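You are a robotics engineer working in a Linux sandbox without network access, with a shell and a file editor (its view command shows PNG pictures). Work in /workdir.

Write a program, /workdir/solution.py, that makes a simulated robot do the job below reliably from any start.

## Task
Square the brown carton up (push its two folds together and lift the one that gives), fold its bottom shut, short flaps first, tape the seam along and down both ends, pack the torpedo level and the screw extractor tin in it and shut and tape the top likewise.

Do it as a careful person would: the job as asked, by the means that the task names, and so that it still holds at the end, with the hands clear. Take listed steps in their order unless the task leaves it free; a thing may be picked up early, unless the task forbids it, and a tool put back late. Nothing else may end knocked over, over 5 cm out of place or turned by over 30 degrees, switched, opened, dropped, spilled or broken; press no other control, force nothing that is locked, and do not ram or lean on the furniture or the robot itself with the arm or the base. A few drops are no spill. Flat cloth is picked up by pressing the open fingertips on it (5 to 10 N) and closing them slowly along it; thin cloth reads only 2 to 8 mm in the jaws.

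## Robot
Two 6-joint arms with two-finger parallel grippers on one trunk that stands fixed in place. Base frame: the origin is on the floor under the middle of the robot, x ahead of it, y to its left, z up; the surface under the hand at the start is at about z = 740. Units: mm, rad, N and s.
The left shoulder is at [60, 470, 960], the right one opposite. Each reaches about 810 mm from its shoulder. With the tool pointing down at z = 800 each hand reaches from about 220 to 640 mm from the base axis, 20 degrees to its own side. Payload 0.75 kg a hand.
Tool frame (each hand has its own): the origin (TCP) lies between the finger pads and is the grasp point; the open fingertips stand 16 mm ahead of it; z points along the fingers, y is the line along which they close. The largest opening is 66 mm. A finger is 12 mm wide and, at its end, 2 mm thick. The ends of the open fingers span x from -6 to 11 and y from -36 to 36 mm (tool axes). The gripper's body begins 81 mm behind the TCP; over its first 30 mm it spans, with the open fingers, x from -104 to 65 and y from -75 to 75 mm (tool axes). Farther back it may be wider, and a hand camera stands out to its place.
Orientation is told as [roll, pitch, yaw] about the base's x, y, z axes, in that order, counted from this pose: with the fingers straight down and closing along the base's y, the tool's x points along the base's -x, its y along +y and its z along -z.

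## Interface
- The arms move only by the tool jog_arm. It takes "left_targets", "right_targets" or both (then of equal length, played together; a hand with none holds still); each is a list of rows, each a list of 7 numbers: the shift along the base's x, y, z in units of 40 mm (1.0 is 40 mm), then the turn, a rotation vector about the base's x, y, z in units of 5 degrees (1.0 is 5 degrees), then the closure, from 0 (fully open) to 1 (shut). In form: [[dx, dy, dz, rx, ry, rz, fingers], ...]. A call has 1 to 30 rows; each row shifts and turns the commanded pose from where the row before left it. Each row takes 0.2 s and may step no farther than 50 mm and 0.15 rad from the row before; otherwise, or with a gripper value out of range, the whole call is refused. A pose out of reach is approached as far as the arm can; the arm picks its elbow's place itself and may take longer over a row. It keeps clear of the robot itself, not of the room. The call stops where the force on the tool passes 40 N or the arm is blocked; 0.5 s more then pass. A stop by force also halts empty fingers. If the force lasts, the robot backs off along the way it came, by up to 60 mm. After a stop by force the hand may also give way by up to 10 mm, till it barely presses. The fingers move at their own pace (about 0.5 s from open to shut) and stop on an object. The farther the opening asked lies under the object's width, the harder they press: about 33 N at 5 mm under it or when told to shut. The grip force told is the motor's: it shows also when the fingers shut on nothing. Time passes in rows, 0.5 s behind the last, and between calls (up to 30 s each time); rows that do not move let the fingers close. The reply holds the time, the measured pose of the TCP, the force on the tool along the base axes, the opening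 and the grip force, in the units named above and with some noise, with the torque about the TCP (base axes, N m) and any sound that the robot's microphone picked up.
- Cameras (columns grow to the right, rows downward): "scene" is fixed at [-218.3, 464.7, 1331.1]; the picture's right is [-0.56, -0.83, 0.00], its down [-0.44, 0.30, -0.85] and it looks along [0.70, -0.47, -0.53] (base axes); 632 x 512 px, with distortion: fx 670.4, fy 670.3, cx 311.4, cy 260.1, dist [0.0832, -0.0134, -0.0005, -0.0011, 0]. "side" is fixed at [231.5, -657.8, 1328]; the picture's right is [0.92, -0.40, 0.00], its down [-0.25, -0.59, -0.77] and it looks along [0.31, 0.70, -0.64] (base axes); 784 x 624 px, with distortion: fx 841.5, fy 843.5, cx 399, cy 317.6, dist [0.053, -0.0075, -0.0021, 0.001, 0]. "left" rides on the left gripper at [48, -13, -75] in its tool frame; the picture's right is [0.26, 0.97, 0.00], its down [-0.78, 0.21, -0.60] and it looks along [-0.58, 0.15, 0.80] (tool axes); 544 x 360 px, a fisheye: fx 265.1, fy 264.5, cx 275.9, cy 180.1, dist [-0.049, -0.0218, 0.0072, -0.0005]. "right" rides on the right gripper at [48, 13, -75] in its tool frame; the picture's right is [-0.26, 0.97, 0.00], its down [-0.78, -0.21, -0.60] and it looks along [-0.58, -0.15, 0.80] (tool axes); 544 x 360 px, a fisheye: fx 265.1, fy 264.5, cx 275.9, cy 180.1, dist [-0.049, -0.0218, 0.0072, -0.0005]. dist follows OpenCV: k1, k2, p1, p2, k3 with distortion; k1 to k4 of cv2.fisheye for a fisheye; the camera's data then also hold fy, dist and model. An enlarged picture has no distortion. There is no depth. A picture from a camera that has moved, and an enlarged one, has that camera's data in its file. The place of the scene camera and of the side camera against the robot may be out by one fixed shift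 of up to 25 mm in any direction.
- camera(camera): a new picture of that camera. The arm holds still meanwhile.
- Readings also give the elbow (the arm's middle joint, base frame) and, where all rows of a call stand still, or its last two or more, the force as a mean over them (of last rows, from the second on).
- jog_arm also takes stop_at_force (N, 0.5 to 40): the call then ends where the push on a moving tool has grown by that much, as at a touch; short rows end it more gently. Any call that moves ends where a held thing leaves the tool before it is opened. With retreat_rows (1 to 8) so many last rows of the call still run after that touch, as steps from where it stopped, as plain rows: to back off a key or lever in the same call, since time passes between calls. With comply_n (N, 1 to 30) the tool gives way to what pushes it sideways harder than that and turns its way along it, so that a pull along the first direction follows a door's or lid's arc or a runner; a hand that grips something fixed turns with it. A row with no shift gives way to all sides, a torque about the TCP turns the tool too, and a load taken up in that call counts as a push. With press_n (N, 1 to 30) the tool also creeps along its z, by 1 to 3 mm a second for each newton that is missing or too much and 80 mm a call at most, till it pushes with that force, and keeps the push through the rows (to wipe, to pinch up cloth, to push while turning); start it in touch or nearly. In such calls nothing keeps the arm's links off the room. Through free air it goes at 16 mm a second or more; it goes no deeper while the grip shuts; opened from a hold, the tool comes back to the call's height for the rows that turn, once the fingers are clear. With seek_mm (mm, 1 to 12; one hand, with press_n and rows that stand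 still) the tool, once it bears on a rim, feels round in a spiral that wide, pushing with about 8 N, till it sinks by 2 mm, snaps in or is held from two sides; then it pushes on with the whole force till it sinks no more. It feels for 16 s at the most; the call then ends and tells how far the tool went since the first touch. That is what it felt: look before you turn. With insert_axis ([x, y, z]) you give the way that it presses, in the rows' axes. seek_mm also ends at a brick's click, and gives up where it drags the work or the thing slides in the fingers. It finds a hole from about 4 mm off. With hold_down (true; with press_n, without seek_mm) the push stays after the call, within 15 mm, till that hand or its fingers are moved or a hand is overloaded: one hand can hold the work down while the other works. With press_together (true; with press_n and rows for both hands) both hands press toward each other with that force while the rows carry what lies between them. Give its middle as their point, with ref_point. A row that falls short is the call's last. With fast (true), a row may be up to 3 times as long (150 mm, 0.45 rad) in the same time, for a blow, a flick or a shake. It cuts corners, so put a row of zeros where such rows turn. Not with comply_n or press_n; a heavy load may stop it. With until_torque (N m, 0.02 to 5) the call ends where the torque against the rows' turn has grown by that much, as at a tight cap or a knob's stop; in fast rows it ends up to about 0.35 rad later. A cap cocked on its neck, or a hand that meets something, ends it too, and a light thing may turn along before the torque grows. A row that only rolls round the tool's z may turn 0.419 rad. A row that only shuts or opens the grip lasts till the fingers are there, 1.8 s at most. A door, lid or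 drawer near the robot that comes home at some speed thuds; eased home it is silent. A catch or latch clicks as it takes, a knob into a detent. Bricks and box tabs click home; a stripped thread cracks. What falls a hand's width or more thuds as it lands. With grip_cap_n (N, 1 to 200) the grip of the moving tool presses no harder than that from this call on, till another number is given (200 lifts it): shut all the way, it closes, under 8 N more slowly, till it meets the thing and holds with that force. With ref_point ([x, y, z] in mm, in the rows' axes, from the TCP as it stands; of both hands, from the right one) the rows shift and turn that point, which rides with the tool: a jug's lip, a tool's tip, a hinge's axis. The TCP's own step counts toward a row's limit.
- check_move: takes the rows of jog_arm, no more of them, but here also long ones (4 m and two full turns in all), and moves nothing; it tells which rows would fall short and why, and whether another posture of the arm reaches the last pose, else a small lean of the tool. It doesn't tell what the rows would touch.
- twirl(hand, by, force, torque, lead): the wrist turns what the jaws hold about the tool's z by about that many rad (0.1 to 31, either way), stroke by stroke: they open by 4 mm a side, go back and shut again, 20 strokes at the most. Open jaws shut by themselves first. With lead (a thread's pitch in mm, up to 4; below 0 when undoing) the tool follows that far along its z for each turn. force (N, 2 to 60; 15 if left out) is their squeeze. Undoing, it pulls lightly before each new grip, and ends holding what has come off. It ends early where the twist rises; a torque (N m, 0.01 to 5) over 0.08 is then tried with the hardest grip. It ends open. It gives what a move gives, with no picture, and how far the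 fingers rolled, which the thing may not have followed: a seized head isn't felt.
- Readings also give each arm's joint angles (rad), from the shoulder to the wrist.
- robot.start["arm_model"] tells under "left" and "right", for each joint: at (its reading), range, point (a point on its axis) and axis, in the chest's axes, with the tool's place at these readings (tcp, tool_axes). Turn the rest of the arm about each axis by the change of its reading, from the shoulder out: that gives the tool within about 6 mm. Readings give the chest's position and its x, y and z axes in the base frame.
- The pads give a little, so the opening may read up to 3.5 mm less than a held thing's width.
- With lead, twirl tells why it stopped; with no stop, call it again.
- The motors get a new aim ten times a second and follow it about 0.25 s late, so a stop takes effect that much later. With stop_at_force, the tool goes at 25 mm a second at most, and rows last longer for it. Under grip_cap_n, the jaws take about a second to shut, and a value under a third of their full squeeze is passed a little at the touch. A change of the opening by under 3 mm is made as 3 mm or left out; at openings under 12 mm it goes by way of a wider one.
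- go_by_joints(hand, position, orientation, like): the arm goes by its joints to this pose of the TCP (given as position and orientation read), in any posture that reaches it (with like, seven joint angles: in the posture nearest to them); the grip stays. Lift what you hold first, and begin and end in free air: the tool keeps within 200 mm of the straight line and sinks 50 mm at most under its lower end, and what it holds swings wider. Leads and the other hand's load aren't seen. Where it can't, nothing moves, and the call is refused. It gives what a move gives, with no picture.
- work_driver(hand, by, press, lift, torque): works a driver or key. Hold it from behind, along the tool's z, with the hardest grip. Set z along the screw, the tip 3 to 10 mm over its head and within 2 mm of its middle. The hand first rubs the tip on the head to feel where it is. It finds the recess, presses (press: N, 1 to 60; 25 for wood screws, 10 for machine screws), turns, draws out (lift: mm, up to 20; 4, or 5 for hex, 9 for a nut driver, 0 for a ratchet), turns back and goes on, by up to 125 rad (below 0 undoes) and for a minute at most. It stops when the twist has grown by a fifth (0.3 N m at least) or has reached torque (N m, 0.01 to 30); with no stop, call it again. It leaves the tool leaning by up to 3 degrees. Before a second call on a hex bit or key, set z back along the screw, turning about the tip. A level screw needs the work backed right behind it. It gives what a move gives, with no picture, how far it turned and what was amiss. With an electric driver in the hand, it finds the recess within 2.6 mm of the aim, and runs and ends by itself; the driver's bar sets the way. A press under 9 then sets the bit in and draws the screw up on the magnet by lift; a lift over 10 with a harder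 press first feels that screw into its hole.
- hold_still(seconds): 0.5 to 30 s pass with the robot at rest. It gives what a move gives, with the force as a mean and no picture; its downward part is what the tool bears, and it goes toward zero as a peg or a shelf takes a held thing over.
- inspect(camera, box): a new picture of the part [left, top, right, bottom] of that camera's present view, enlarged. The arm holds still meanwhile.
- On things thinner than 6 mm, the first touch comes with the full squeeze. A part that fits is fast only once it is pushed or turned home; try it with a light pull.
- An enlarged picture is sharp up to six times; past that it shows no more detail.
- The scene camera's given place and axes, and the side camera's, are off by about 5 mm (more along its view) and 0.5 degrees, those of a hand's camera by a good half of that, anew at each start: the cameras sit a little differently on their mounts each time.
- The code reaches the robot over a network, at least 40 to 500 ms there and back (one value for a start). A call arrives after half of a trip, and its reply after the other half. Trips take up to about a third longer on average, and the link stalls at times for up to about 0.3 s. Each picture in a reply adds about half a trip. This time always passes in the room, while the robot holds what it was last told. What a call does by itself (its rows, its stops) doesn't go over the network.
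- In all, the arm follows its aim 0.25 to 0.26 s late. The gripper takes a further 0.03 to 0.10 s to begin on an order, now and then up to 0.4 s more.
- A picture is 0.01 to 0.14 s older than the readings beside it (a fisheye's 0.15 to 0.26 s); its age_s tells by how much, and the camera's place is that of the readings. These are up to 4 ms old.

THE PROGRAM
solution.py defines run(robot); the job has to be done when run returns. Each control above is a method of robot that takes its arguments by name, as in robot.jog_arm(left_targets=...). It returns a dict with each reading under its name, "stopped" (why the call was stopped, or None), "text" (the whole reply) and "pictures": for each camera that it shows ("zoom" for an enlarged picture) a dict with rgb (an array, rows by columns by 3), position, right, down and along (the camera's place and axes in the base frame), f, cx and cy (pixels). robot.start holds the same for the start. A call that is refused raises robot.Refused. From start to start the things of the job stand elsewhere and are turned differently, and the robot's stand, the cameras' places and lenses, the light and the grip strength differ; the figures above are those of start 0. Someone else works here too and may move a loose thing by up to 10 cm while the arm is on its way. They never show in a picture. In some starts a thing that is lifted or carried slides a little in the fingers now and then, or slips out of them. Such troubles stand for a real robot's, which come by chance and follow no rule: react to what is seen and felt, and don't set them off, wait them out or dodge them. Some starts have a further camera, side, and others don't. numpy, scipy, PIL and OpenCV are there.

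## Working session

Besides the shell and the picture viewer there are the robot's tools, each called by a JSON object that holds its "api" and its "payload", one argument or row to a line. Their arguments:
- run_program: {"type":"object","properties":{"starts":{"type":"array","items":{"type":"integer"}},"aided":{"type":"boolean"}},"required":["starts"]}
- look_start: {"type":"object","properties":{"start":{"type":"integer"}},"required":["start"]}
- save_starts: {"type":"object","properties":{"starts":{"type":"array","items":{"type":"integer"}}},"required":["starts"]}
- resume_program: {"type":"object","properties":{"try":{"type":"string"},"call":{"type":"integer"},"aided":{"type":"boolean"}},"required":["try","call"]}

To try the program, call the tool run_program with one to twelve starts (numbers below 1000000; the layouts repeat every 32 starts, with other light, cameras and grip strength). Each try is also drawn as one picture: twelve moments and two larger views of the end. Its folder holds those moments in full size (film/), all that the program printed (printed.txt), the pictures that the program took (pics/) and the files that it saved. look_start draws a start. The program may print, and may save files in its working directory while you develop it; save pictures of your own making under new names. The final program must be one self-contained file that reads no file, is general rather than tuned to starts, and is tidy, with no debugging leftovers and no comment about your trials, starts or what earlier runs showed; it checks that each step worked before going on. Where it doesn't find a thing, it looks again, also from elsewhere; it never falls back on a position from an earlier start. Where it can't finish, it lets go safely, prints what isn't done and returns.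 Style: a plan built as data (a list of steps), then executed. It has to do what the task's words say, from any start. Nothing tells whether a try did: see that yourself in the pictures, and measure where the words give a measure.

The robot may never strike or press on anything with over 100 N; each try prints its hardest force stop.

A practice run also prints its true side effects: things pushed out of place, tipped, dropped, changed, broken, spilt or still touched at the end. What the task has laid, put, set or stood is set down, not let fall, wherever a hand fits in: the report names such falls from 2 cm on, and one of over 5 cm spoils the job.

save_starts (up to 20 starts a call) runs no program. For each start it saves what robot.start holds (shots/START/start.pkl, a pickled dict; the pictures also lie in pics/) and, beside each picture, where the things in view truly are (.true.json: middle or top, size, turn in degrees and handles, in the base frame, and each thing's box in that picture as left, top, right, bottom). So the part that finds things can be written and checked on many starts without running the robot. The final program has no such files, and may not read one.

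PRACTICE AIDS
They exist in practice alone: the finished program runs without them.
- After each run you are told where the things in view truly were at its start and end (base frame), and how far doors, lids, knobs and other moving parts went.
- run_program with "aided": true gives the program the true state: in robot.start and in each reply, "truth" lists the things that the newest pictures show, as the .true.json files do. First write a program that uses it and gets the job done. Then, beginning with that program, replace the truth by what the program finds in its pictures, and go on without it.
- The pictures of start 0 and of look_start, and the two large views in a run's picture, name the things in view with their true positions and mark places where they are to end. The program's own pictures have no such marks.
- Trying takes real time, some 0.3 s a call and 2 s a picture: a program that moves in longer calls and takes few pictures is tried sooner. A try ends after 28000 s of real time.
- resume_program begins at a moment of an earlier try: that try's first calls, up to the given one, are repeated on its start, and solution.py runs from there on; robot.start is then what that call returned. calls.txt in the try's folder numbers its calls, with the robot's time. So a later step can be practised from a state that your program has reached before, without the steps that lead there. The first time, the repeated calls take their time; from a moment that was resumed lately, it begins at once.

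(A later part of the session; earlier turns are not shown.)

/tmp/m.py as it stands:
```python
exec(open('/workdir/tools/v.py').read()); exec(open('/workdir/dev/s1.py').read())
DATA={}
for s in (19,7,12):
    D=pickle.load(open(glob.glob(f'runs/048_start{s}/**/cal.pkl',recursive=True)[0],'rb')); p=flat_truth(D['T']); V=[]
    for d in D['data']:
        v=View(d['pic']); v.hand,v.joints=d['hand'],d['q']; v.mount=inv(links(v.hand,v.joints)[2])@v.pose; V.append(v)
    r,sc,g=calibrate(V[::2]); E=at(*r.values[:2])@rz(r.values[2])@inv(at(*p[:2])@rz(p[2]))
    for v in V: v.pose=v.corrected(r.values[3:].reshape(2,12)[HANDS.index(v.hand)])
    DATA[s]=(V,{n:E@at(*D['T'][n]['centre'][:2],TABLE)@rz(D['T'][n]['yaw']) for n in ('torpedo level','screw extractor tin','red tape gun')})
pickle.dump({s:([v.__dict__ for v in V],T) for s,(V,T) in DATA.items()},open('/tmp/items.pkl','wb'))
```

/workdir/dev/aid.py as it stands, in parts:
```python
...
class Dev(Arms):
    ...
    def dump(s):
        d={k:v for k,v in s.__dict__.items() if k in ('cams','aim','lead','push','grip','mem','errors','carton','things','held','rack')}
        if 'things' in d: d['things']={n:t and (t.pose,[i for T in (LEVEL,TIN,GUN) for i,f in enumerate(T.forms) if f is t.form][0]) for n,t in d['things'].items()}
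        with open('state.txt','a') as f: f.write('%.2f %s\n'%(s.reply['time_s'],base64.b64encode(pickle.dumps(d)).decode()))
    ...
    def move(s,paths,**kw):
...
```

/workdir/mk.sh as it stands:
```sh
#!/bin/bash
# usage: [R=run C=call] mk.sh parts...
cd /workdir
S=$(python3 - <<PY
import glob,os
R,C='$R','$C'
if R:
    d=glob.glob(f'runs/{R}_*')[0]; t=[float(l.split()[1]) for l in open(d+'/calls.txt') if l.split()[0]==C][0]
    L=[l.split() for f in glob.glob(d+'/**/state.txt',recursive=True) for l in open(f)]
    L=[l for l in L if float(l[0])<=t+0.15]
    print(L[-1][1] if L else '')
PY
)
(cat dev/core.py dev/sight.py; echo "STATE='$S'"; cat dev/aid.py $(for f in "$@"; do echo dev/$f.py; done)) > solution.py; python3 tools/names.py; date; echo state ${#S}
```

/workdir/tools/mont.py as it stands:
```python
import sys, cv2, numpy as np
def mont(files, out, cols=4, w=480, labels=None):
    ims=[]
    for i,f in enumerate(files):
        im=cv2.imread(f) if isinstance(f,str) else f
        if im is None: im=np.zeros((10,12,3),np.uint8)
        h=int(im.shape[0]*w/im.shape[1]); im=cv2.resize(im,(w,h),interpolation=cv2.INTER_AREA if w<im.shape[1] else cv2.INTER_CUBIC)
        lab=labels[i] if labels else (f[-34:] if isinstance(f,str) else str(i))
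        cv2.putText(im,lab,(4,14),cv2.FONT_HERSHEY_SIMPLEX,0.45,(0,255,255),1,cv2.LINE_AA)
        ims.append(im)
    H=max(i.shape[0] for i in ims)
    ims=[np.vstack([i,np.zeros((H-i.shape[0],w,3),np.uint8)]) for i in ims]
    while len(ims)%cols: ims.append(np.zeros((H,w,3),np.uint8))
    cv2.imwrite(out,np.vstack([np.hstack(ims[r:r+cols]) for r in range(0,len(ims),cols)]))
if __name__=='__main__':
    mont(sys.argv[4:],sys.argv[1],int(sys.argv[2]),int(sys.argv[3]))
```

```bash
cd /workdir; cat dev/aid.py; cat dev/m.py; cat dev/s2.py; cat dev/s3.py
```

```text
import builtins, time, pickle, base64
np.set_printoptions(precision=2, suppress=True, linewidth=200)
def print(*a,**k):
    with open('log.txt','a') as f: builtins.print(*a,**k,file=f)
def I(v): return '('+' '.join('%d'%round(x) for x in v)+')'
class Dev(Arms):
    strict=True
    def __init__(s,robot):
        super().__init__(robot); s.t0=time.time(); s.warn={}; s.T={}
        if STATE: s.__dict__.update(pickle.loads(base64.b64decode(STATE)))
        if STATE and hasattr(s,'things'): s.things={T.name:s.things[T.name] and Sighting(s.things[T.name][0],T.forms[s.things[T.name][1]]) for T in (LEVEL,TIN,GUN)}
        s.want=dict(s.aim)
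    def dump(s):
        d={k:v for k,v in s.__dict__.items() if k in ('cams','aim','lead','push','grip','mem','errors','carton','things','held','rack')}
        if 'things' in d: d['things']={n:t and (t.pose,[i for T in (LEVEL,TIN,GUN) for i,f in enumerate(T.forms) if f is t.form][0]) for n,t in d['things'].items()}
        with open('state.txt','a') as f: f.write('%.2f %s\n'%(s.reply['time_s'],base64.b64encode(pickle.dumps(d)).decode()))
    def watch(s,h,beyond,q,before):
        if beyond>2: s.warn[h+' beyond']=max(s.warn.get(h+' beyond',0),round(beyond))
        if slack(q)<0.03: s.warn[h+' limit']=I(np.degrees(q))
        if np.abs(q-before).max()>0.5: s.warn[h+' jump']=I(np.degrees(before))+I(np.degrees(q))
    def move(s,paths,**kw):
        ok=super().move(paths,**kw)
        s.dump()
        for h,p in paths.items(): s.want[h]=p[-1] if isinstance(p,list) else p
        ex=[l for l in s.reply['text'].split('\n') if not l.startswith(('time_s','left_','right_','chest','left joints','right joints','stops so far'))]
        if ex: print('   TEXT',ex)
        if s.warn: print('   WARN',s.warn); s.warn={}
        if not ok and s.strict and 'left the tool' not in s.reply['text']: raise SystemExit
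        return ok
    def show(s,tag='',*hs):
        print(tag,'t=%.0f/%.0f'%(s.reply['time_s'],time.time()-s.t0),end=' ')
        for h in (hs or HANDS):
            d,r=between(s.want[h],s.pose(h))
            print('|',h[0],I(place(s.pose(h))),'e',I(d),I(np.degrees(r)),'F',I(s.reply[h+'_force']),'w',s.width(h),end=' ')
        print()
    def picture(s,c):
        p=super().picture(c); s.T={t['name'].replace('brown carton ',''):t for t in s.reply.get('truth',[])}; s.__dict__.setdefault('ALL',{}).update(s.T); return p
    def zoom(s,c,box): return s.robot.inspect(camera=c,box=[int(b) for b in box])['pictures']['zoom']
    def st(s):
        T=s.T; c=T.get('brown carton')
        o='   carton %s yaw %s tilt %s'%(I(c['centre']),c['yaw'],c['tilt']) if c else '   '
        w=T.get('left wall') or T.get('right wall')
        o+=' wall %s'%(w and w['now'])
        for e in ('bottom','top'): o+=' %s LRFB '%e+' '.join('%d'%round(T[f'{n} {e} flap']['now']) if f'{n} {e} flap' in T else '?' for n in ('left','right','front','back'))
        g=T.get('red tape gun')
        if g and g['centre'][2]>775: o+=' gun %s %s %s'%(I(g['centre']),g['yaw'],g['tilt'])
        print(o)
    def look(s,tag='',c='side'): s.show(tag); s.picture(c if c in s.cams else 'scene'); s.st()
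    cams=('side','scene','left','right')
    def lying(s):
        c=s.T['brown carton']; return at(c['centre'][0],c['centre'][1],TABLE)@rz(c['yaw']+90)
    def upright(s,nominal=None):
        l=np.array(s.T['left wall']['centre']); r=np.array(s.T['right wall']['centre']); d=l-r
        if d[1]<0: d=-d
        return at(*((l+r)/2)[:2],TABLE)@rz(np.degrees(np.arctan2(-d[0],d[1])))
    def skew(s):
        e=(s.T.get('left top flap') or s.T['right top flap'])['axis']
        return wrap(heading(s.upright())-np.degrees(np.arctan2(e[1],e[0])),180)
    def thing(s,n):
        c=s.T[n]; return at(c['centre'][0],c['centre'][1],TABLE)@rz(c['yaw'])
    def now(s,n): return s.T[n]['now'] if n in s.T else None
    def need(s,ok):
        if not ok: print('ABORT'); raise SystemExit
    def check(s,what,got):
        T=s.T; E=getattr(s,'mem',np.eye(4))
        if isinstance(what,Thing):
            t=T.get(what.name) or T.get('red '+what.name)
            if got is None or t is None: print('  check',what.name,got is not None,t is not None); return
            P=E@at(*t['centre'][:2],TABLE)@rz(t['yaw'])@(at(141.5,-50.5) if what is GUN else at()); w=got.form.width; got=got.pose; D=inv(P)@got
            print('  check',what.name,I(place(got)[:2]),'err',I(place(D)[:2]),'%.1f'%wrap(heading(D),180),w,t['tilt'])
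        else:
            o='  check %s %s share %.2f n %d'%(what,I(got.values),got.share,got.count)
            if what=='flat' and 'back wall' in T: p=flat_truth(T); P=E@at(*p[:2])@rz(p[2]); o+=' true %s %.0f'%(I(place(P)[:2]),heading(P))
            elif 'left wall' in T and 'right wall' in T: P=E@(s.lying() if what=='lying' and 'brown carton' in T else s.upright()); o+=' true %s %.0f'%(I(place(P)[:2]),heading(P))
            print(o); s.st()
def flat_truth(T):
    L=[(n,q) for n,q in (('front bottom flap',(-93.5,0)),('front top flap',(93.5,0)),('back bottom flap',(-93.5,-169.9)),('back top flap',(93.5,-169.9)),('brown carton',(0,0)),('back wall',(0,-169.9)),('left wall',(0,35.1)),('right wall',(0,-205)),('left top flap',(89.8,35.1)),('left bottom flap',(-89.8,35.1)),('right top flap',(89.8,-205)),('right bottom flap',(-89.8,-205))) if n in T]
    P=np.array([T[n]['centre'][:2] for n,q in L]); Q=np.array([q for n,q in L])
    r=least_squares(lambda p:(Q@rz(p[2])[:2,:2].T+p[:2]-P).ravel(),[400,-100,0]); return r.x
def run(robot):
    b=Dev(robot)
    if not STATE: b.cams=b.mem_cams=list(robot.start['pictures'])
    try: main(b)
    except SystemExit: pass
    except Trouble as e: print('TROUBLE',e)
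def begin(b):
    survey(b); p=flat_truth(b.ALL); b.mem=b.carton@inv(at(*p[:2],TABLE)@rz(p[2])); b.T=b.ALL
    for t in (LEVEL,TIN,GUN): b.check(t,b.things[t.name])
def main(b):
    slide_flat(b); square(b); stand(b)
    short_flaps(b,WORK@at(z=183),TAPING@at(z=183),HANDS); b.carton=TAPING
    long_flaps(b,183,[0,98,0,98])


# ---------------------------------------------------------------- loose things

WORK = at(400, -20, TABLE)
CLEAR_Y = 190.0  # the carton and the hands need the table up to here
HAND_CORNERS = np.array([[-104, 0, -81], [65, 0, -81], [0, 75, -81], [0, -75, -81]])
HOME = {hand: at(380, SIDE[hand] * 330, 1040) @ DOWN for hand in HANDS}


def comfortable(hand, pose, bend=1):
    q = joints_for(hand, pose, bend)
    return stretch(hand, pose) < REACH - 4 and slack(q) > 0.15 and abs(q[4]) > 0.25


def closure(width):
    return 1 - min(width, 66) / 66


def reach_for(thing, pose):
    """The most upright grasp of a thing that the left hand reaches, and that grasp as it is once the fingers have shut."""
    shifts = np.linspace(-1, 1, 5) * (thing.length / 2 - 28)
    options = sorted(product((0, 180), range(-45, 46, 5), range(-28, 29, 7), shifts),
                     key=lambda o: abs(o[1]) + 4 * abs(o[2]) + 0.7 * abs(o[3]) + abs(wrap(heading(pose) + o[0] + 25)) / 100)
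    for half_turn, tilt, cant, along in options:
        point = rz(half_turn) @ at(along, 0, 24 + abs(cant) / 3)
        grasp = point @ rx(cant) @ ry(tilt) @ DOWN
        if carry(grasp, HAND_CORNERS)[:, 2].min() > 15 and comfortable("left", pose @ grasp):
            return grasp, point @ ry(tilt) @ DOWN
    raise Trouble(f"the {thing.name} lies out of reach")


def spine(thing, pose):
    return carry(pose, np.linspace([-thing.length / 2, 0, 0], [thing.length / 2, 0, 0], 9))


def handy(b, thing, pose):
    """Whether a thing at this pose is out of the carton's way and can be taken from straight above."""
    other = TIN if thing is LEVEL else LEVEL
    width, beside = b.things[thing.name].form.width, b.things[other.name]
    gap = np.linalg.norm(spine(thing, pose)[:, None] - spine(other, beside.pose), axis=2).min() - (width + beside.form.width) / 2
    return spine(thing, pose)[:, 1].min() - width / 2 > CLEAR_Y and gap > 25 and stretch("left", pose @ at(z=24) @ DOWN) < REACH - 15


def spot(b, hand, thing):
    """Look for a thing from where the hand is, then from elsewhere. Tells whether it lies where it was thought to."""
    before = b.things[thing.name]
    seen, elsewhere = find([b.view(hand)], thing), list(SEARCH_PLACES[hand])
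    b.check(thing, seen)
    stays = seen is not None and before is not None and norm(place(seen.pose) - place(before.pose)) < 15
    while seen is None and elsewhere:
        b.move({hand: at(z=max(0, 1040 - b.aim[hand][2, 3])) @ b.aim[hand]})
        b.swing({hand: at(*elsewhere.pop(0), 1040) @ DOWN}, rest=1)
        seen = find([b.view(hand)], thing)
    if seen is None:
        raise Trouble(f"the {thing.name} is nowhere to be seen")
    b.things[thing.name] = seen
    return stays and abs(wrap(heading(seen.pose) - heading(before.pose), 180)) < 12


SEARCH_PLACES = {"left": [(400, 260), (440, 120), (300, 40), (500, 330), (300, 420)],
                 "right": [(420, -540), (380, -330), (480, -640), (300, -620), (330, -120)]}


def take(b, thing):
    """Grip a thing with the left hand; gives the grasp in the thing's frame."""
    hand = "left"
    for _ in range(6):
        pose = b.things[thing.name].pose
        b.swing({hand: at(z=40) @ pose @ reach_for(thing, pose)[0] @ at(z=-90)}, grip=0, rest=1)
        if not spot(b, hand, thing):
            continue
        pose, form = b.things[thing.name]
        grasp, held = reach_for(thing, pose)
        near = at(z=20) @ pose @ grasp @ at(z=-30)
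        b.swing({hand: near}, grip=closure(form.width + 30))
        b.settle({hand: near})
        b.move({hand: pose @ grasp}, step=10)
        if norm(place(b.pose(hand)) - place(pose @ grasp)) < 10 and abs(b.fingers(hand, 1) - form.width) < 7:
            b.show('grip', hand)
            return held
        b.show('MISS', hand)
        b.fingers(hand, closure(form.width + 30))
        b.move({hand: at(z=100) @ b.aim[hand]})
    raise Trouble(f"the {thing.name} could not be gripped")


def bring(b, thing, grasp, way):
    """Carry the gripped thing through these poses and set it down at the last. Tells whether it stayed in the fingers."""
    hand, form = "left", b.things[thing.name].form
    held = b.move({hand: [pose @ grasp for pose in way[:-1]]}) and b.width(hand) > form.width - 8
    held = held and b.move({hand: at(z=-3) @ way[-1] @ grasp}, step=10) and b.width(hand) > form.width - 8
    b.show('set' if held else 'DROPPED', hand)
    where = b.pose(hand) @ inv(grasp)
    b.things[thing.name] = Sighting(at(*place(where)[:2], TABLE) @ rz(heading(where)), form)
    b.fingers(hand, closure(form.width + 20))
    b.move({hand: at(z=max(0, 880 - b.aim[hand][2, 3])) @ b.aim[hand]})
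    return held


def park(b):
    """Put the things that go into the carton out of its way."""
    spots = [at(x, y, TABLE) for y in (240, 310) for x in range(340, 541, 20)]
    for thing in sorted((LEVEL, TIN), key=lambda thing: -b.things[thing.name].pose[1, 3]):
        order = spots if thing is LEVEL else sorted(spots, key=lambda goal: (goal[1, 3], -goal[0, 3]))
        for _ in range(5):
            if handy(b, thing, b.things[thing.name].pose):
                break
            grasp = take(b, thing)
            pose = b.things[thing.name].pose
            goals = [goal @ rz(turned) for goal in order if handy(b, thing, goal)
                     for turned in sorted((0, 180), key=lambda angle: abs(wrap(angle - heading(pose))))]
            goal = next(goal for goal in goals if all(slack(joints_for("left", blend(pose, goal, part) @ grasp)) > 0.1
                                                      for part in np.linspace(0, 1, 20)))
            bring(b, thing, grasp, [at(z=45) @ pose, at(z=45) @ goal, goal])
            b.fingers("left", 0)
            spot(b, "left", thing)


# ---------------------------------------------------------------- squaring


def flat_carton(b, views):
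    x, y, yaw, score = search(views, BROWN, (274, 410), 10, range(-48, 49, 3))
    guess = [*carry(at(x, y) @ rz(yaw), [0, 85, 0])[:2], yaw]
    found = fit(views, lambda values: lying_shape(*values, 88), guess, [40, 40, 10], BROWN, reaches=(20, 14, 9, 6, 4, 3, 3))
    b.carton = at(*found.values[:2], TABLE) @ rz(found.values[2])
    b.check('flat', found)


def slide_flat(b):
    """Slide the flat carton to the work place with the fingertips."""
    hand, patch = "right", at(0, -95, 14) @ DOWN @ TIPS
    for _ in range(4):
        b.swing({hand: at(-20, 0, 200) @ b.carton @ patch, "left": HOME["left"]}, grip=0, rest=1)
        flat_carton(b, [b.view(hand)])
        if norm(place(b.carton) - place(WORK)) < 20 and abs(heading(b.carton)) < 5:
            return
        b.move({hand: at(z=25) @ b.carton @ patch})
        b.move({hand: [b.carton @ patch] * 3}, step=10, push={hand: [0, 0, -5]}); b.show('press', hand)
        for part in (.25,.5,.75,1):
            b.move({hand: blend(b.carton, WORK, part) @ patch}, step=10, push={hand: [0, 0, -5]}); b.show('slid', hand)
        b.move({hand: at(z=40) @ b.aim[hand]}, step=15)
        b.carton = WORK
    raise Trouble("no slide")


def square(b):
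    flat = b.carton

    def stop(y, z):
        return flat @ at(0, y, z) @ rx(-30) @ DOWN @ TIPS

    def fold(angle, radius, z=2):
        return flat @ at(0, -120 - radius * cosd(angle), z + radius * sind(angle)) @ rx(12) @ rz(90) @ DOWN @ TIPS

    b.swing({"left": stop(135, 60), "right": fold(0, 190, 60)}, grip={"left": 1, "right": 0})
    b.settle({"left": stop(135, 60), "right": fold(0, 190, 60)})
    b.move({"left": stop(135, -3), "right": fold(0, 190)}, step=12, touch=HANDS)
    b.move({"left": stop(121, -3), "right": fold(0, 158)}, step=5, touch=HANDS); b.look('pushed')
    b.move({"right": [fold(angle, 158) for angle in range(0, 41, 5)]}, step=10, touch=HANDS); b.look('40')
    b.move({"right": [fold(angle, 158) for angle in range(45, 71, 5)]}, step=10, touch=HANDS); b.look('70')
    b.move({"right": [fold(angle, 158) for angle in range(75, 91, 5)]}, step=10, touch=HANDS); b.look('90')
    b.move({"left": [stop(140, 15), stop(230, 130), stop(280, 230)]}, step=15)
    b.move({"right": [fold(angle, 158) for angle in range(95, 126, 5)]}, step=10, touch=HANDS); b.look('125')
    b.move({"right": [fold(angle, 162) for angle in range(120, 79, -10)] + [fold(65, 200), fold(65, 280)]}, step=12); b.look('off')


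# ---------------------------------------------------------------- turning and short flaps


def fork(hand, frame, x, z, dip, roll=0, depth=0, width=66):
    """A hand at its end of the carton: the lower fingertip lies at x and z on the end wall, `depth` inside it."""
    side = SIDE[hand]
    return frame @ at(x, side * (123.5 - depth), z) @ ry(roll) @ rx(side * (dip - 90)) @ DOWN @ at(y=-side * width / 2) @ TIPS


def forks(*stops):
    return {hand: [fork(hand, *stop) for stop in stops] for hand in HANDS}


def fork_pair(*stop):
    return {hand: fork(hand, *stop) for hand in HANDS}


def squeeze(frame, force):
    return {hand: -SIDE[hand] * force * frame[:3, 1] for hand in HANDS}


def lying_carton(b, views, skew=0.0):
    guess = [*place(b.carton)[:2], heading(b.carton), skew]
    found = fit(views, lambda values: lying_shape(*values), guess, [20, 20, 6, 8], BROWN, reaches=(20, 14, 9, 6, 4, 3, 3))
    b.carton = at(*found.values[:2], TABLE) @ rz(found.values[2])
    b.check('lying', found)
    return found.values[3]


def both_views(b):
    return [b.view(hand) for hand in HANDS]


def stand(b):
    b.swing(fork_pair(b.carton @ at(z=215), 0, 0, 35, 0, -90), grip=0, rest=1)
    skew = lying_carton(b, both_views(b), 4)
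    lying = b.carton @ at(0, -85 * sind(skew), 88)
    upright = WORK @ at(z=136) @ ry(90)
    b.move(forks((lying, -30, 0, 0, 0, -25)))
    b.settle(fork_pair(lying, -30, 0, 0, 0, -25))
    b.move(forks((lying, -30, 0, 0, 0, 2)), step=8, touch=HANDS)
    b.move(forks(*[(lying, -30, 0, 0, 0, 2)] * 3), push=squeeze(lying, 14)); b.look('squeeze')
    high = [at(z=925 - frame[2, 3]) @ frame for frame in (lying, upright)]
    b.move(forks((high[0], -30, 0, 0, 0, 2)), step=15, push=squeeze(lying, 14))
    b.move(forks(*[(blend(*high, part), -30, 0, 0, 0, 2) for part in np.linspace(0, 1, 16)[1:]]), push=squeeze(WORK, 14)); b.look('turned')
    b.move(forks((upright, -30, 0, 0, 0, 2)), step=10, push=squeeze(WORK, 14)); b.look('down')
    rim = WORK @ at(z=183)
    b.move(forks(*[(rim, 0, -17, -10, roll, 2) for roll in range(90, -1, -15)]), push=squeeze(WORK, 14)); b.look('rolled')


def short_flaps(b, rim, goal, deep):
    b.move(forks(*[(rim, 0, -17, dip, 0, 2) for dip in range(0, 71, 10)]), push=squeeze(rim, 14)); b.look('70')
    b.move(forks((rim, 0, -17, 72, 0, -6)), step=10)
    b.move({hand: fork(hand, rim, 0, -57, 72, 0, -3) for hand in deep}, step=10, touch=HANDS); b.look('deep')
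    b.move({hand: [fork(hand, rim, 0, -47, 76, 0, 0, 44), fork(hand, rim, 0, -40, 80, 0, 0, 26)] for hand in deep}, step=5, touch=HANDS, grip=closure(26)); b.look('pinch')
    b.move({hand: fork(hand, rim, 0, -40, 80, 0, -8) for hand in deep}, step=5, touch=HANDS, grip=0)
    b.move(forks((rim, 0, -17, 72, 0, -8)), step=10)
    swivel(b, rim, goal, 72)
    b.move(forks((goal, 0, 60, 80, 0, -15)), step=12); b.look('out')


def swivel(b, start, goal, dip):
    """Clamp the end walls and slide the carton to another place."""
    b.move(forks((start, 0, -17, dip, 0, 2)), step=8, touch=HANDS)
    b.move(forks(*[(start, 0, -17, dip, 0, 2)] * 3), push=squeeze(start, 12))
    for parts in np.linspace(0, 1, 13)[1:].reshape(3, 4):
        frames = [at(z=3) @ blend(start, goal, part) for part in parts]
        b.move(forks(*[(frame, 0, -17, dip, 0, 2) for frame in frames]), step=15, push=squeeze(frames[-1], 12))
    b.move(forks(*[(goal, 0, -17, dip, 0, 2)] * 2), push=squeeze(goal, 12)); b.look('yawed')
    b.move(forks((goal, 0, -17, dip, 0, -10)), step=6)


TAPING = at(385, -115, TABLE) @ rz(60)
ON_FLAPS, ON_BOTTOM = 183.0, 100.0  # height of the short flaps' hinges


def standing_carton(b, views, height, upper, tag='standing'):
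    """Find the standing carton; gives its skew and the angles of its upper flaps."""
    def shape(values):
        pose = at(values[0], values[1], TABLE + height - HINGE_SHORT) @ rz(values[2])
        return carton_shape(pose, values[3], values[4:8], values[8:] + (height == ON_BOTTOM) * 90)

    guess = [*place(b.carton)[:2], heading(b.carton), 0, *upper, 0, 0, 0, 0]
    found = fit(views, shape, guess, [15, 15, 6, 3, 10, 10, 10, 10, 2, 2, 2, 2], BROWN, reaches=(20, 14, 9, 6, 4, 3, 3), inner=0.3)
    b.carton = at(*found.values[:2], TABLE) @ rz(found.values[2])
    b.check(tag, found)
    return found.values[3], found.values[4:8]


# ---------------------------------------------------------------- long flaps


def reach_in(hand, frame, x, y, z, dip=50, slew=0):
    """A hand that points in from its end of the carton, its fingers closing across the seam."""
    side = SIDE[hand]
    return frame @ at(x, y, z) @ rz(slew) @ rx(side * (dip - 90)) @ rz(-90 * side) @ DOWN @ TIPS


def long_flaps(b, height, upper):
    def left(x, y, z):
        return reach_in("left", b.carton @ at(z=height), x, y, z)

    def near(angle, radius=62, y=25):
        x, z = -85 + radius * sind(angle) - 5 * cosd(angle), 4 + radius * cosd(angle) + 4 * sind(angle)
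        return reach_in("right", b.carton @ at(z=height), x, y, z, slew=-15)

    def far(angle, radius=58):
        return left(52 - radius * sind(angle) + 3 * cosd(angle), 62, 4 + radius * cosd(angle) + 4 * sind(angle))

    b.swing({"left": left(40, 190, 110), "right": at(z=70) @ near(-25, 62, -150)}, grip=0, rest=1)
    standing_carton(b, both_views(b), height, upper)
    b.move({"left": left(72, 150, 110), "right": at(z=70) @ near(-25)}, grip={"left": 0, "right": 1})
    b.settle({"left": left(72, 150, 110), "right": at(z=70) @ near(-25)})
    b.move({"left": [left(72, 85, 50), left(72, 65, 10), left(58, 65, -4)]}, step=10, touch=HANDS); b.look('backstop')
    b.move({"right": [near(-25), near(0), near(15), near(30), near(45), near(60, 60, 20), near(75, 55, 12), near(90, 45, 5)]}, step=10, touch=HANDS)
    b.move({"right": [near(90, 45, 5)] * 3}, push={"right": [0, 0, -15]}); b.look('near flat')
    b.move({"left": [left(66, 65, 10), *(far(angle) for angle in (-12, 0, 15, 30, 45, 60)), far(75, 55), far(90, 52)]}, step=10, touch=HANDS)
    b.move({"left": [far(90, 52)] * 3}, push={"left": [0, 0, -13]}); b.look('far flat')
    b.move({"right": [at(z=40) @ near(90, 45, 5), at(z=110) @ near(90, 45, -120)]}, step=15, grip=0); b.look('off')
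```

```bash
cd /workdir; cat dev/sight.py; cat dev/s1.py; cat dev/x7.py; cat logs.sh last.sh; tail -8 runs/051_start19/calls.txt; cat runs/051_start19/log.txt 2>/dev/null | tail -20; ls runs/051_start19
```

```text
# ---------------------------------------------------------------- seeing


class View:
    """One picture with its lens and the camera's pose (columns: right, down, along, position)."""

    def __init__(self, picture):
        self.rgb = np.asarray(picture["rgb"], np.float32)
        self.pose = np.eye(4)
        self.pose[:3] = np.column_stack([picture[key] for key in ("right", "down", "along", "position")])
        self.pose[:3, :3] = Rotation.from_matrix(self.pose[:3, :3]).as_matrix()
        self.focal = np.array([picture["f"], picture.get("fy", picture["f"])])
        self.centre = np.array([picture["cx"], picture["cy"]])
        self.fisheye = picture.get("model") == "fisheye"
        self.dist = np.asarray(picture.get("dist", np.zeros(5)), float)
        smooth = cv2.GaussianBlur(self.rgb, (0, 0), 2)
        bright = smooth.min(axis=2)
        plain = (bright > 0.6 * np.percentile(bright, 95)) & (np.ptp(smooth, axis=2) < 0.3 * bright) & (smooth.max(axis=2) < 250)
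        white = np.median(smooth[plain], axis=0) if plain.sum() > 500 else np.full(3, 170.0)
        self.rgb = self.rgb / white.astype(np.float32)
        smooth = cv2.GaussianBlur(self.rgb, (0, 0), 1)
        black = (smooth.max(axis=2) < 0.2) & (np.ptp(smooth, axis=2) < 0.07)
        black = cv2.morphologyEx(black.astype(np.uint8), cv2.MORPH_OPEN, np.ones((7, 7), np.uint8))
        self.hidden = cv2.dilate(black, np.ones((7, 7), np.uint8)).astype(np.float32)

    def corrected(self, errors):
        """Where a hand's camera truly was, given the errors of the joints' readings and of its mount."""
        return nudged(links(self.hand, self.joints + np.radians(errors[:6]))[2] @ self.mount, errors[6:])

    def pixels(self, points, pose=None):
        pose = self.pose if pose is None else pose
        local = (np.asarray(points, float) - place(pose)) @ pose[:3, :3]
        k = self.dist
        if self.fisheye:
            radius = np.hypot(local[..., :1], local[..., 1:2]) + 1e-9
            angle = np.minimum(np.arctan2(radius, local[..., 2:]), 1.5)
            flat = local[..., :2] / radius * angle * np.polyval([*k[::-1], 1], angle ** 2)
        else:
            flat = local[..., :2] / np.maximum(local[..., 2:], 1.0)
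            square = np.minimum((flat ** 2).sum(axis=-1, keepdims=True), 1.5)
            flat = flat * (np.polyval([k[4], k[1], k[0], 1], square) + 2 * flat @ k[[3, 2], None]) + square * k[[3, 2]]
        return flat * self.focal + self.centre

    def rays(self, pixels):
        """Directions, in the camera's axes, in which a hand's camera sees these pixels."""
        flat = (np.asarray(pixels, float) - self.centre) / self.focal
        angle = radius = np.linalg.norm(flat, axis=-1, keepdims=True) + 1e-9
        for _ in range(8):
            angle = radius / np.polyval([*self.dist[::-1], 1], angle ** 2)
        return np.concatenate([flat / radius * np.sin(angle), np.cos(angle)], axis=-1)

    def sample(self, image, pixels, outside=np.nan):
        values = map_coordinates(image, [pixels[..., 1].ravel(), pixels[..., 0].ravel()], order=1, cval=outside)
        return values.reshape(pixels.shape[:-1])

    def tint(self, colour):
        """A mix of the colours that is zero on everything grey."""
        mix = cv2.GaussianBlur(self.rgb @ np.asarray(colour.mix, np.float32), (0, 0), 0.7)
        return colour.most * np.tanh(mix / colour.most)

    def mask(self, colour):
        """1 where the picture has this colour (a range of hues, least saturation), -1 where not, 0 on the robot."""
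        hue, saturation, value = cv2.split(cv2.cvtColor(cv2.GaussianBlur(self.rgb, (0, 0), 0.8), cv2.COLOR_RGB2HSV))
        has = (np.abs(wrap(hue - colour.hue)) < colour.within) & (saturation > colour.saturation) & (value > 0.12)
        return np.where(has, 1.0, self.hidden - 1).astype(np.float32)


Colour = namedtuple("Colour", "hue within saturation mix most")
BROWN = Colour(31, 11, 0.3, (1, 0, -1), 1.0)
YELLOW = Colour(48, 9, 0.55, (-0.6, 1.6, -1), 0.25)
BLUE = Colour(222, 25, 0.35, (-1, 0, 1), 0.2)
RED = Colour(0, 13, 0.5, (1, 0, -1), 0.5)
CELL = 4.0  # of the map of the table
MAP = np.stack(np.meshgrid(np.arange(100, 860, CELL), np.arange(-860, 640, CELL), indexing="ij"), axis=-1)


def search(views, colour, size, height, yaws):
    """Where on the table a rectangle of this colour, size and height matches best: x, y, yaw and a score up to 1."""
    points = np.dstack([MAP, np.full(MAP.shape[:2], TABLE + height)])
    votes = np.array([view.sample(view.mask(colour), view.pixels(points), 0.0) for view in views])
    votes = (votes.sum(axis=0) / np.maximum(np.abs(votes).sum(axis=0), 1)).astype(np.float32)
    span = np.arange(-(norm(size) / 2 + 24) // CELL, (norm(size) / 2 + 24) // CELL + 2) * CELL
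    grid, best = np.stack(np.meshgrid(span, span, indexing="ij"), axis=-1), (0.0, 0.0, 0.0, -1.0)
    for yaw in yaws:
        beyond = (np.abs(grid @ rz(yaw)[:2, :2]) - np.array(size) / 2).max(axis=2)
        inside, around = beyond < 0, (beyond > 0) & (beyond < 24)
        scores = cv2.filter2D(votes, -1, (inside / inside.sum() - around / around.sum()) / 2, borderType=cv2.BORDER_CONSTANT)
        if scores.max() > best[3]:
            best = (*MAP[np.unravel_index(scores.argmax(), scores.shape)], yaw, float(scores.max()))
    return best


def mount_error(views):
    """How far a hand's camera sits from its told place, by the corners of the open fingertips in its pictures."""
    view, bright, rays = views[0], np.percentile([view.rgb.max(axis=2) for view in views], 70, axis=0), []
    for side in (-1, 1):
        origin = (view.pixels(FINGER_CORNER + [0, 33 * side, 0], view.mount) - 25).astype(int)
        patch = cv2.getRectSubPix(bright.astype(np.float32), (50, 50), tuple(origin + 24.5))
        patch = cv2.resize(patch, None, fx=6, fy=6, interpolation=cv2.INTER_CUBIC)
        regions = cv2.connectedComponents((patch < 0.5 * np.percentile(patch, 75) + 0.05).astype(np.uint8))[1]
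        finger = np.argwhere(regions == np.bincount(regions[regions > 0], minlength=2).argmax())[:, ::-1] / 6 - 5 / 12 + origin
        rays.append(view.mount[:3, :3] @ view.rays(finger[np.argmax(finger @ [-0.35 * side, -1])]))
    ranges = np.linalg.lstsq(np.column_stack([-rays[0], rays[1]]), [0, 66, 0], rcond=None)[0]
    error = (FINGER_CORNER - place(view.mount) - ranges @ rays / 2) @ view.mount[:3, :3]
    return error if norm(error) < 14 else np.zeros(3)


FINGER_CORNER = np.array([9.7, 0.0, 15.8])


def pierced(eye, points, faces, short=0.0):
    """Whether the rays from the eye through the points meet a face; `short`: only that far in front of the point."""
    rays = points - eye
    normal = np.cross(faces[:, 2] - faces[:, 0], faces[:, 3] - faces[:, 1])
    depth = np.einsum("fk,fk->f", faces[:, 0] - eye, normal) / (rays @ normal.T + 1e-9)
    fans = np.cross(faces - eye, np.roll(faces, -1, axis=1) - eye)
    inside = (np.einsum("nk,fsk->nfs", rays, fans) <= 0).all(axis=2) & (depth > 0)
    if short:
        inside &= depth < 1 - short / np.linalg.norm(rays, axis=1, keepdims=True)
    return inside.any(axis=1)


class Outline:
    """Points on the edges that a view shows of a shape (an array of four-cornered faces, turning left from outside)."""

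    def __init__(self, view, faces, spacing=8.0):
        eye = place(view.pose)
        normal = np.cross(faces[:, 2] - faces[:, 0], faces[:, 3] - faces[:, 1])
        normal /= np.linalg.norm(normal, axis=1, keepdims=True)
        toward = eye - faces.mean(axis=1)
        front = np.einsum("fk,fk->f", toward, normal) > 0.03 * np.linalg.norm(toward, axis=1)
        sides = np.roll(faces, -1, axis=1) - faces
        counts = np.round(np.linalg.norm(sides, axis=2) / spacing).astype(int) * front[:, None]
        self.face, self.side = np.divmod(np.repeat(np.arange(counts.size), counts.ravel()), 4)
        self.part = np.concatenate([(np.arange(n) + 0.5) / max(n, 1) for n in counts.ravel()])[:, None]
        points, along = self.points(faces), sides[self.face, self.side]
        along /= np.linalg.norm(along, axis=1, keepdims=True)
        outward = np.cross(along, eye - points)
        outward *= np.linalg.norm(eye - points, axis=1, keepdims=True) / np.linalg.norm(outward, axis=1, keepdims=True) / view.focal[0]
        pixels = view.pixels(points)
        run = view.pixels(points + along) - pixels
        self.across = np.column_stack([-run[:, 1], run[:, 0]]) / (np.linalg.norm(run, axis=1, keepdims=True) + 1e-9)
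        self.free = ~(pierced(eye, points + 3 * outward, faces[front]) | pierced(eye, points + 6 * outward, faces[front]))
        keep = ~pierced(eye, points, faces[front], short=2.0) & (view.sample(view.hidden, pixels, 1.0) < 0.5)
        for name in ("face", "side", "part", "across", "free"):
            setattr(self, name, getattr(self, name)[keep])

    def points(self, faces):
        return faces[self.face, self.side] * (1 - self.part) + faces[self.face, (self.side + 1) % 4] * self.part


def find_edges(view, tint, pixels, across, free, reach):
    """For each point, how far along `across` the picture has its edge, and how clear that edge is (0 to 1)."""
    steps = np.arange(-reach - 1.5, reach + 2, 0.5)
    lines = pixels[:, None] + steps[:, None] * across[:, None]
    along = across[:, None, ::-1] * [1.5, -1.5]
    values = sum(view.sample(tint, lines + side * along) for side in (-1, 0, 1)) / 3
    values[view.sample(view.hidden, lines, 1.0) > 0.5] = np.nan
    drop = np.nan_to_num(values[:, :-4] - values[:, 4:])
    drop = np.where(free[:, None], drop, np.abs(drop))
    steps = steps[2:-2]
    peaks = (drop[:, 1:-1] >= drop[:, :-2]) & (drop[:, 1:-1] >= drop[:, 2:]) & (drop[:, :-2] != 0) & (drop[:, 2:] != 0)
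    best = 1 + np.argmax(peaks * drop[:, 1:-1] * np.exp(-(steps[1:-1] / (1.5 * reach)) ** 2), axis=1)
    rows = np.arange(len(best))
    before, top, after = (drop[rows, best + k] for k in (-1, 0, 1))
    offset = steps[best] + np.clip(0.25 * (after - before) / np.maximum(2 * top - before - after, 1e-6), -0.25, 0.25)
    return offset, np.clip((top - 0.02) / 0.05, 0, 1) * peaks[rows, best - 1]


def nudged(pose, change):
    """The pose shifted (mm) and turned (degrees) along its own axes."""
    return pose @ at(*change[:3]) @ turn(np.radians(change[3:]))


def fit(views, shape, guess, spread, colour, cameras=None, loose=(1, 1, 1, 0.25, 0.25, 0.25), reaches=(10, 10, 6, 4, 3, 3), inner=0.0):
    """Fit shape(values) to the edges in the views.

    `spread` tells how far each value may lie from the guess and `loose` the same for the six numbers of each
    camera's pose. cameras(values) gives these poses if they depend on the values. `inner` is the weight of the
    edges that lie within the outline."""
    size = len(guess)
    prior = np.concatenate([guess, np.zeros(6 * len(views))])
    stiff = 1 / np.concatenate([spread, np.tile(loose, len(views))]) ** 2
    state, given = prior.copy(), [view.pose for view in views]
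    cameras = cameras or (lambda values: given)
    tints = [view.tint(colour) for view in views]
    views = [copy(view) for view in views]
    for reach in reaches:
        faces, poses = shape(state[:size]), cameras(state[:size])
        others = [(shape(state[:size] + nudge), cameras(state[:size] + nudge)) for nudge in 0.01 * np.eye(size)]
        slopes, offsets, weights, frees = [], [], [], []
        for i, view in enumerate(views):
            own = slice(size + 6 * i, size + 6 * i + 6)
            view.pose = nudged(poses[i], state[own])
            outline = Outline(view, faces)
            points = outline.points(faces)
            pixels = view.pixels(points)
            play = inv(poses[i]) @ view.pose
            moved = [view.pixels(outline.points(other), other_poses[i] @ play) for other, other_poses in others]
            moved += [view.pixels(points, nudged(poses[i], state[own] + nudge)) for nudge in 0.01 * np.eye(6)]
            slope = np.zeros((len(points), len(state)))
            slope[:, np.r_[:size, own]] = np.einsum("pnk,nk->np", np.array(moved) - pixels, outline.across) / 0.01
            offset, clear = find_edges(view, tints[i], pixels, outline.across, outline.free, reach)
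            slopes.append(slope), offsets.append(offset), frees.append(outline.free)
            weights.append(clear * np.where(outline.free, 1.0, inner))
        slope, offset, weight, free = (np.concatenate(part) for part in (slopes, offsets, weights, frees))
        change = np.zeros(len(state))
        for scale in (reach, reach / 2, reach / 4, reach / 4):
            trust = weight / (1 + ((offset - slope @ change) / scale) ** 2) ** 2 / 4
            sureness = slope.T @ (slope * trust[:, None]) + np.diag(stiff)
            change = np.linalg.solve(sureness, slope.T @ (trust * offset) + stiff * (prior - state))
        state += change
    agree = np.split((np.abs(offset - slope @ change) < 1.5) & (weight > 0.3) & free, np.cumsum([len(f) for f in frees])[:-1])
    shares = np.array([part.sum() / max(f.sum(), 1) for part, f in zip(agree, frees)])
    count = sum(part.sum() for part in agree)
    return Fit(state[:size], np.sqrt(np.diag(inv(sureness)))[:size], count / max(free.sum(), 1), shares, int(count))


Fit = namedtuple("Fit", "values doubt share shares count")

# ---------------------------------------------------------------- shapes

CARD = 3.7  # thickness
LENGTH, WIDTH, FLAP = 240.0, 170.0, 87.0
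HINGE_LONG, HINGE_SHORT = 50.5, 46.8  # from the middle of the walls


def sheet(corner, along, up):
    """The two faces of a piece of card."""
    face = corner + np.array([0 * up, along, along + up, up])
    half = np.cross(along, up) / norm(along) / norm(up) * CARD / 2
    return [face + half, (face - half)[::-1]]


def carton_shape(pose, skew=0.0, upper=(0, 0, 0, 0), lower=(0, 0, 0, 0)):
    """The carton about its middle, the walls along z; flap angles go near, right, far, left."""
    end, side, up = WIDTH * np.array([cosd(skew), -sind(skew), 0]), np.array([0, LENGTH, 0]), np.array([0, 0, 1.0])
    corners = np.array([side, 0 * side, end, end + side]) - (end + side) / 2
    faces = []
    for i in range(4):
        run = corners[(i + 1) % 4] - corners[i]
        along = run / norm(run)
        out = np.cross(along, up)
        corner, hinge, slot = corners[i] + out * CARD / 2, (HINGE_LONG, HINGE_SHORT)[i % 2], (0.0, 2.5)[i % 2]
        faces += sheet(corner - along * CARD / 2 - up * hinge, run + along * CARD, 2 * hinge * up)
        for sign, angle in ((1, upper[i]), (-1, lower[i])):
            faces += sheet(corner + along * slot + sign * hinge * up, run - 2 * along * slot, FLAP * (sign * up * cosd(angle) - out * sind(angle)))
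    return carry(pose, faces)


def lying_shape(x, y, yaw, skew):
    """The carton with its front wall on the table; x and y are that wall's middle."""
    return carton_shape(at(x, y, TABLE + CARD) @ rz(yaw) @ at(0, -WIDTH / 2 * sind(skew), WIDTH / 2 * cosd(skew)) @ ry(-90), skew)


def prism(ring, low, high):
    """The faces of an upright prism over a convex ring of an even number of corners."""
    floor, roof = (np.column_stack([ring, np.full(len(ring), z)]) for z in (low, high))
    faces = [[floor[i - 1], floor[i], roof[i], roof[i - 1]] for i in range(len(ring))]
    for i in range(len(ring) // 2 - 1):
        corners = [i, i + 1, -i - 2, -i - 1]
        faces += [roof[corners], floor[corners[::-1]]]
    return np.array(faces)


def oblong(length, width, cut=0.0):
    corners = np.array([[1, 1], [-1, 1], [-1, -1], [1, -1]]) * [length / 2, width / 2]
    if not cut:
        return corners
    return np.array([corner + cut * (other - corner) / norm(other - corner)
                     for i, corner in enumerate(corners) for other in (corners[i - 1], corners[i - 3])])


def disc(radius):
    return radius * np.column_stack([cosd(np.arange(0, 360, 22.5)), sind(np.arange(0, 360, 22.5))])


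# `mark` is the length, width and height of the patch of colour by which a thing is first found.
Thing = namedtuple("Thing", "name colour mark length forms")
# One way in which a thing can lie: its shape, its width between the fingers and its frame as seen from the mark.
Form = namedtuple("Form", "shape width origin")
Sighting = namedtuple("Sighting", "pose form")
TRAPEZOID = prism([[79.5, -18.5], [79.5, -5.5], [50, 18.5], [-50, 18.5], [-79.5, -5.5], [-79.5, -18.5]], -11, 11)
LEVEL = Thing("torpedo level", YELLOW, (150, 30, 20), 159,
              [Form(carry(at(z=18.5) @ rx(90), TRAPEZOID), 22, at()), Form(carry(at(z=11), TRAPEZOID), 37, at()),
               Form(carry(at(z=11), TRAPEZOID), 37, rz(180))])
TIN = Thing("screw extractor tin", BLUE, (110, 56, 20), 110, [Form(prism(oblong(110, 52, 4), 0, 30), 52, at())])
# The gun's frame lies in its roller: x points from the handle to the roller, y to the side with the roll, z along the roller.
GUN_SHAPE = np.concatenate([prism(oblong(129, 22) + [-229.5, 32], -14, 14), prism(disc(54.5) + [-104, 59.3], -24, 24)])
GUN = Thing("tape gun", RED, (130, 30, 35), 295,
            [Form(carry(at(z=29), GUN_SHAPE), 22, rz(angle) @ at(229.5, -32)) for angle in (0, 180)])


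def find(views, thing):
    """Where and how a thing lies on the table, or None if the views don't show it."""
    x, y, yaw, score = search(views, thing.colour, thing.mark[:2], thing.mark[2], range(-90, 90, 6))
    best, most = None, 0
    for form in thing.forms if score > 0.25 else ():
        rough = at(x, y, TABLE) @ rz(yaw) @ form.origin
        found = fit(views, lambda values: carry(rough @ at(*values[:2]) @ rz(values[2]), form.shape),
                    np.zeros(3), [20, 20, 10], thing.colour, reaches=(20, 14, 9, 6, 4, 3, 3))
        merit = found.share * np.sqrt(found.count) * (1.1 if form is thing.forms[0] else 1)
        if found.share > 0.5 and found.count > 15 and merit > most:
            best, most = Sighting(rough @ at(*found.values[:2]) @ rz(found.values[2]), form), merit
    return best


# x, y, z, dip, slew and roll of the poses from which the hands look at the table
LOOKOUTS = {
    "left": [(360, 90, 940, 60, 30, -50), (420, 130, 910, 100, 0, -90), (470, 330, 920, 40, 20, -90),
             (340, 40, 1000, 50, -40, -20), (440, 10, 980, 20, 0, 50), (350, 240, 940, 20, -20, 60), (420, 260, 1000, 90, 0, 0)],
    "right": [(360, -170, 980, 80, 20, -30), (420, -150, 910, 40, 0, -50), (400, -270, 900, 100, -40, 80),
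              (320, -250, 920, 50, -10, 60), (360, -440, 980, 20, 20, -60), (360, -450, 970, 30, -20, -90), (460, -520, 980, 90, 0, 0)],
}


def lookout(hand, x, y, z, dip, slew, roll):
    return at(x, y, z) @ rz(SIDE[hand] * slew) @ rx(SIDE[hand] * (dip - 90)) @ rz(roll) @ DOWN


def calibrate(views):
    """Find the flat carton and, with it as a target, the errors of both arms."""
    x, y, yaw, score = search(views, BROWN, (274, 410), 10, range(-48, 49, 3))
    guess = [*carry(at(x, y) @ rz(yaw), [0, 85, 0])[:2], yaw]
    for hand in HANDS:
        guess += [*np.zeros(6), *mount_error([view for view in views if view.hand == hand]), 0, 0, 0]
    spread = [40, 40, 10] + 2 * [1, 1, 1, 2.5, 2.5, 2.5, 0.7, 0.7, 0.7, 0.3, 0.3, 0.3]

    def cameras(values):
        return [view.corrected(values[3:].reshape(2, 12)[HANDS.index(view.hand)]) for view in views]

    return fit(views, lambda values: lying_shape(*values[:3], 88), guess, spread, BROWN, cameras,
               loose=[0.7] * 3 + [0.15] * 3, reaches=(40, 28, 18, 12, 8, 5, 3, 3)), score, guess


def survey(b):
    views = []
    for i in range(len(LOOKOUTS["left"])):
        b.swing({hand: lookout(hand, *LOOKOUTS[hand][i]) for hand in HANDS}, rest=1)
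        views += [b.view(hand) for hand in HANDS]
    found, score, guess = calibrate(views)
    print('cal', score, np.round(guess[:3]), found.values[:3], found.share, found.shares.min())
    b.errors = dict(zip(HANDS, found.values[3:].reshape(2, 12)))
    b.aim = {hand: b.pose(hand) for hand in HANDS}
    for view in views:
        view.pose = view.corrected(b.errors[view.hand])
    b.carton = at(*found.values[:2], TABLE) @ rz(found.values[2])
    b.things = {thing.name: find(views, thing) for thing in (LEVEL, TIN, GUN)}
    return views
GRIP=at(-184,32,-2)@DOWN
UPRIGHT=np.array([[0,0,-1,0],[0,-1,0,0],[-1,0,0,0],[0,0,0,1.]])
def gun(T,y,z,lean,x=0): return T@at(x,y,z)@rx(-lean)@UPRIGHT
def gunrest(b): return b.thing('red tape gun')@at(141.5,-50.5,29)
def fetch_gun(b,G):
    h='right'
    b.swing({h:at(z=100)@G@GRIP},grip=0.1); b.settle({h:at(z=100)@G@GRIP})
    b.move({h:G@GRIP},step=12); b.settle({h:G@GRIP}); b.fingers(h,1); b.look('gripped')
    b.move({h:at(z=250)@G@GRIP},step=20)
def truegun(b):
    g=b.T.get('red tape gun')
    if not g: return None
    c=np.array(g['centre']); d=np.array(g['handles'][0])-c; N=b.pose('right')@inv(GRIP)
    def pose(r): P=turn(r)@N; P[:3,3]=c-P[:3,:3]@[-141.5,50.5,0]; return P
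    def res(r):
        P=pose(r); return [*(P[:3,:3]@[-93.9,-17.7,0]-d),np.degrees(np.arccos(P[2,2]))-g['tilt'],*(r*5)]
    return pose(least_squares(res,np.zeros(3)).x)
def gs(b,tag,T=None,c='side'):
    b.show(tag,'right'); b.picture(c); P=truegun(b)
    if 'left wall' in b.T and 'right wall' in b.T: b.mem=b.upright()@at(z=189)
    T=b.mem
    for n,Q in (('read',b.pose('right')@inv(GRIP)),('true',P)):
        if Q is None: continue
        Q=inv(T)@Q; print('     ',n,I(place(Q)),'lean %.0f side %.0f'%(np.degrees(np.arctan2(-Q[1,0],-Q[2,0])),np.degrees(np.arcsin(-Q[0,0]))),end='')
    print('  T',I(place(T)),round(heading(T)),[b.now(n+' bottom flap') for n in ('front','back')])
    return P
#!/bin/bash
# logs of all starts of the last call
cd /workdir; date; K=$(ls runs | sort -V | tail -1 | cut -d_ -f1)
for R in runs/${K}_*; do echo "== $R"; cat $R/printed.txt $(find $R -name log.txt) | grep -v "${X:-zzzz}" | grep "${G:-.}" | cut -c1-${W:-190} | tail -${N:-70}; done
#!/bin/bash
# usage: last.sh [cols w n]   (montage of the last n pictures)
cd /workdir; date; R=$(ls -d runs/* | sort -V | tail -1); echo $R; cat $R/printed.txt $(find $R -name log.txt) | cut -c1-200 | tail -${N:-70}
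if [ -n "$1" ]; then python3 tools/mont.py view/a.png $1 $2 $(ls $R/pics/*${G}*.png | grep -v /000_ | tail -${3:-8}); fi
43 81.3 s jog_arm
44 82.6 s jog_arm
45 82.8 s camera
46 90.2 s jog_arm
47 90.3 s camera
48 93.3 s jog_arm
49 95.0 s jog_arm
50 96.7 s jog_arm
cal 0.7180671691894531 [ 348. -147.    0.] [ 361.45 -139.34   -0.97] 0.9146110056925996 0.8055555555555556
  check torpedo level (348 153) err (0 -1) 0.1 22 0
  check screw extractor tin (526 146) err (-1 1) 0.0 52 0
  check tape gun (657 -604) err (0 0) 0.3 22 0
  check torpedo level (344 152) err (3 -2) -0.3 22 0
grip t=52/73 | l (344 153 763) e (0 0 -1) (0 0 0) F (3 -3 9) w 21.3 
set t=56/78 | l (339 241 764) e (-1 1 3) (0 0 0) F (3 -1 2) w 21.3 
  check torpedo level (338 242) err (5 -1) 0.2 22 0
  check screw extractor tin (525 148) err (-2 0) -0.0 52 0
grip t=73/94 | l (526 150 763) e (0 0 -1) (0 0 0) F (8 -7 9) w 51.5 
set t=78/100 | l (540 240 770) e (0 0 9) (-1 -1 -1) F (4 0 2) w 51.5 
  check screw extractor tin (537 240) err (0 -1) 0.0 52 0
  check flat (362 -140 -1) share 0.99 n 95 true (361 -139) -1
   carton (356 -142 742) yaw -91.0 tilt 0 wall 2.0 bottom LRFB 0 0 0 0 top LRFB 0 0 0 0
   TEXT ['stopped in row 6 (right hand): the force on the tool passed its limit at 40 N (the readings are from after the stop); the commanded pose is now the measured one']
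calls.txt
film
film.png
log.txt
pics
printed.txt
solution.py
state.txt
```

```bash
cd /workdir; sed -i "s#glob.glob(f'runs/{R}_\*')\[0\]#sorted(glob.glob(f'runs/{R}*'))[0]#" mk.sh
python3 - <<'E'
p='/workdir/dev/aid.py'; s=open(p).read()
s=s.replace("    def move(s,paths,**kw):\n        ok=","    def move(s,paths,**kw):\n        s.dump()\n        ok=")
open(p,'w').write(s)
E
R=051_start19 C=46 ./mk.sh s1 s2 s3 m; ls runs/051_start19/../ | head -0; head -c 300 runs/051_start19/state.txt | cut -c1-50; cut -d' ' -f1 runs/051_start19/state.txt | tail -5
```

```text
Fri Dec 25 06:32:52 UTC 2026
state 2640
2.90 gASVRQQAAAAAAAB9lCiMBmVycm9yc5R9lCiMBGxlZnSUj
82.60
90.20
93.30
95.00
96.70
```

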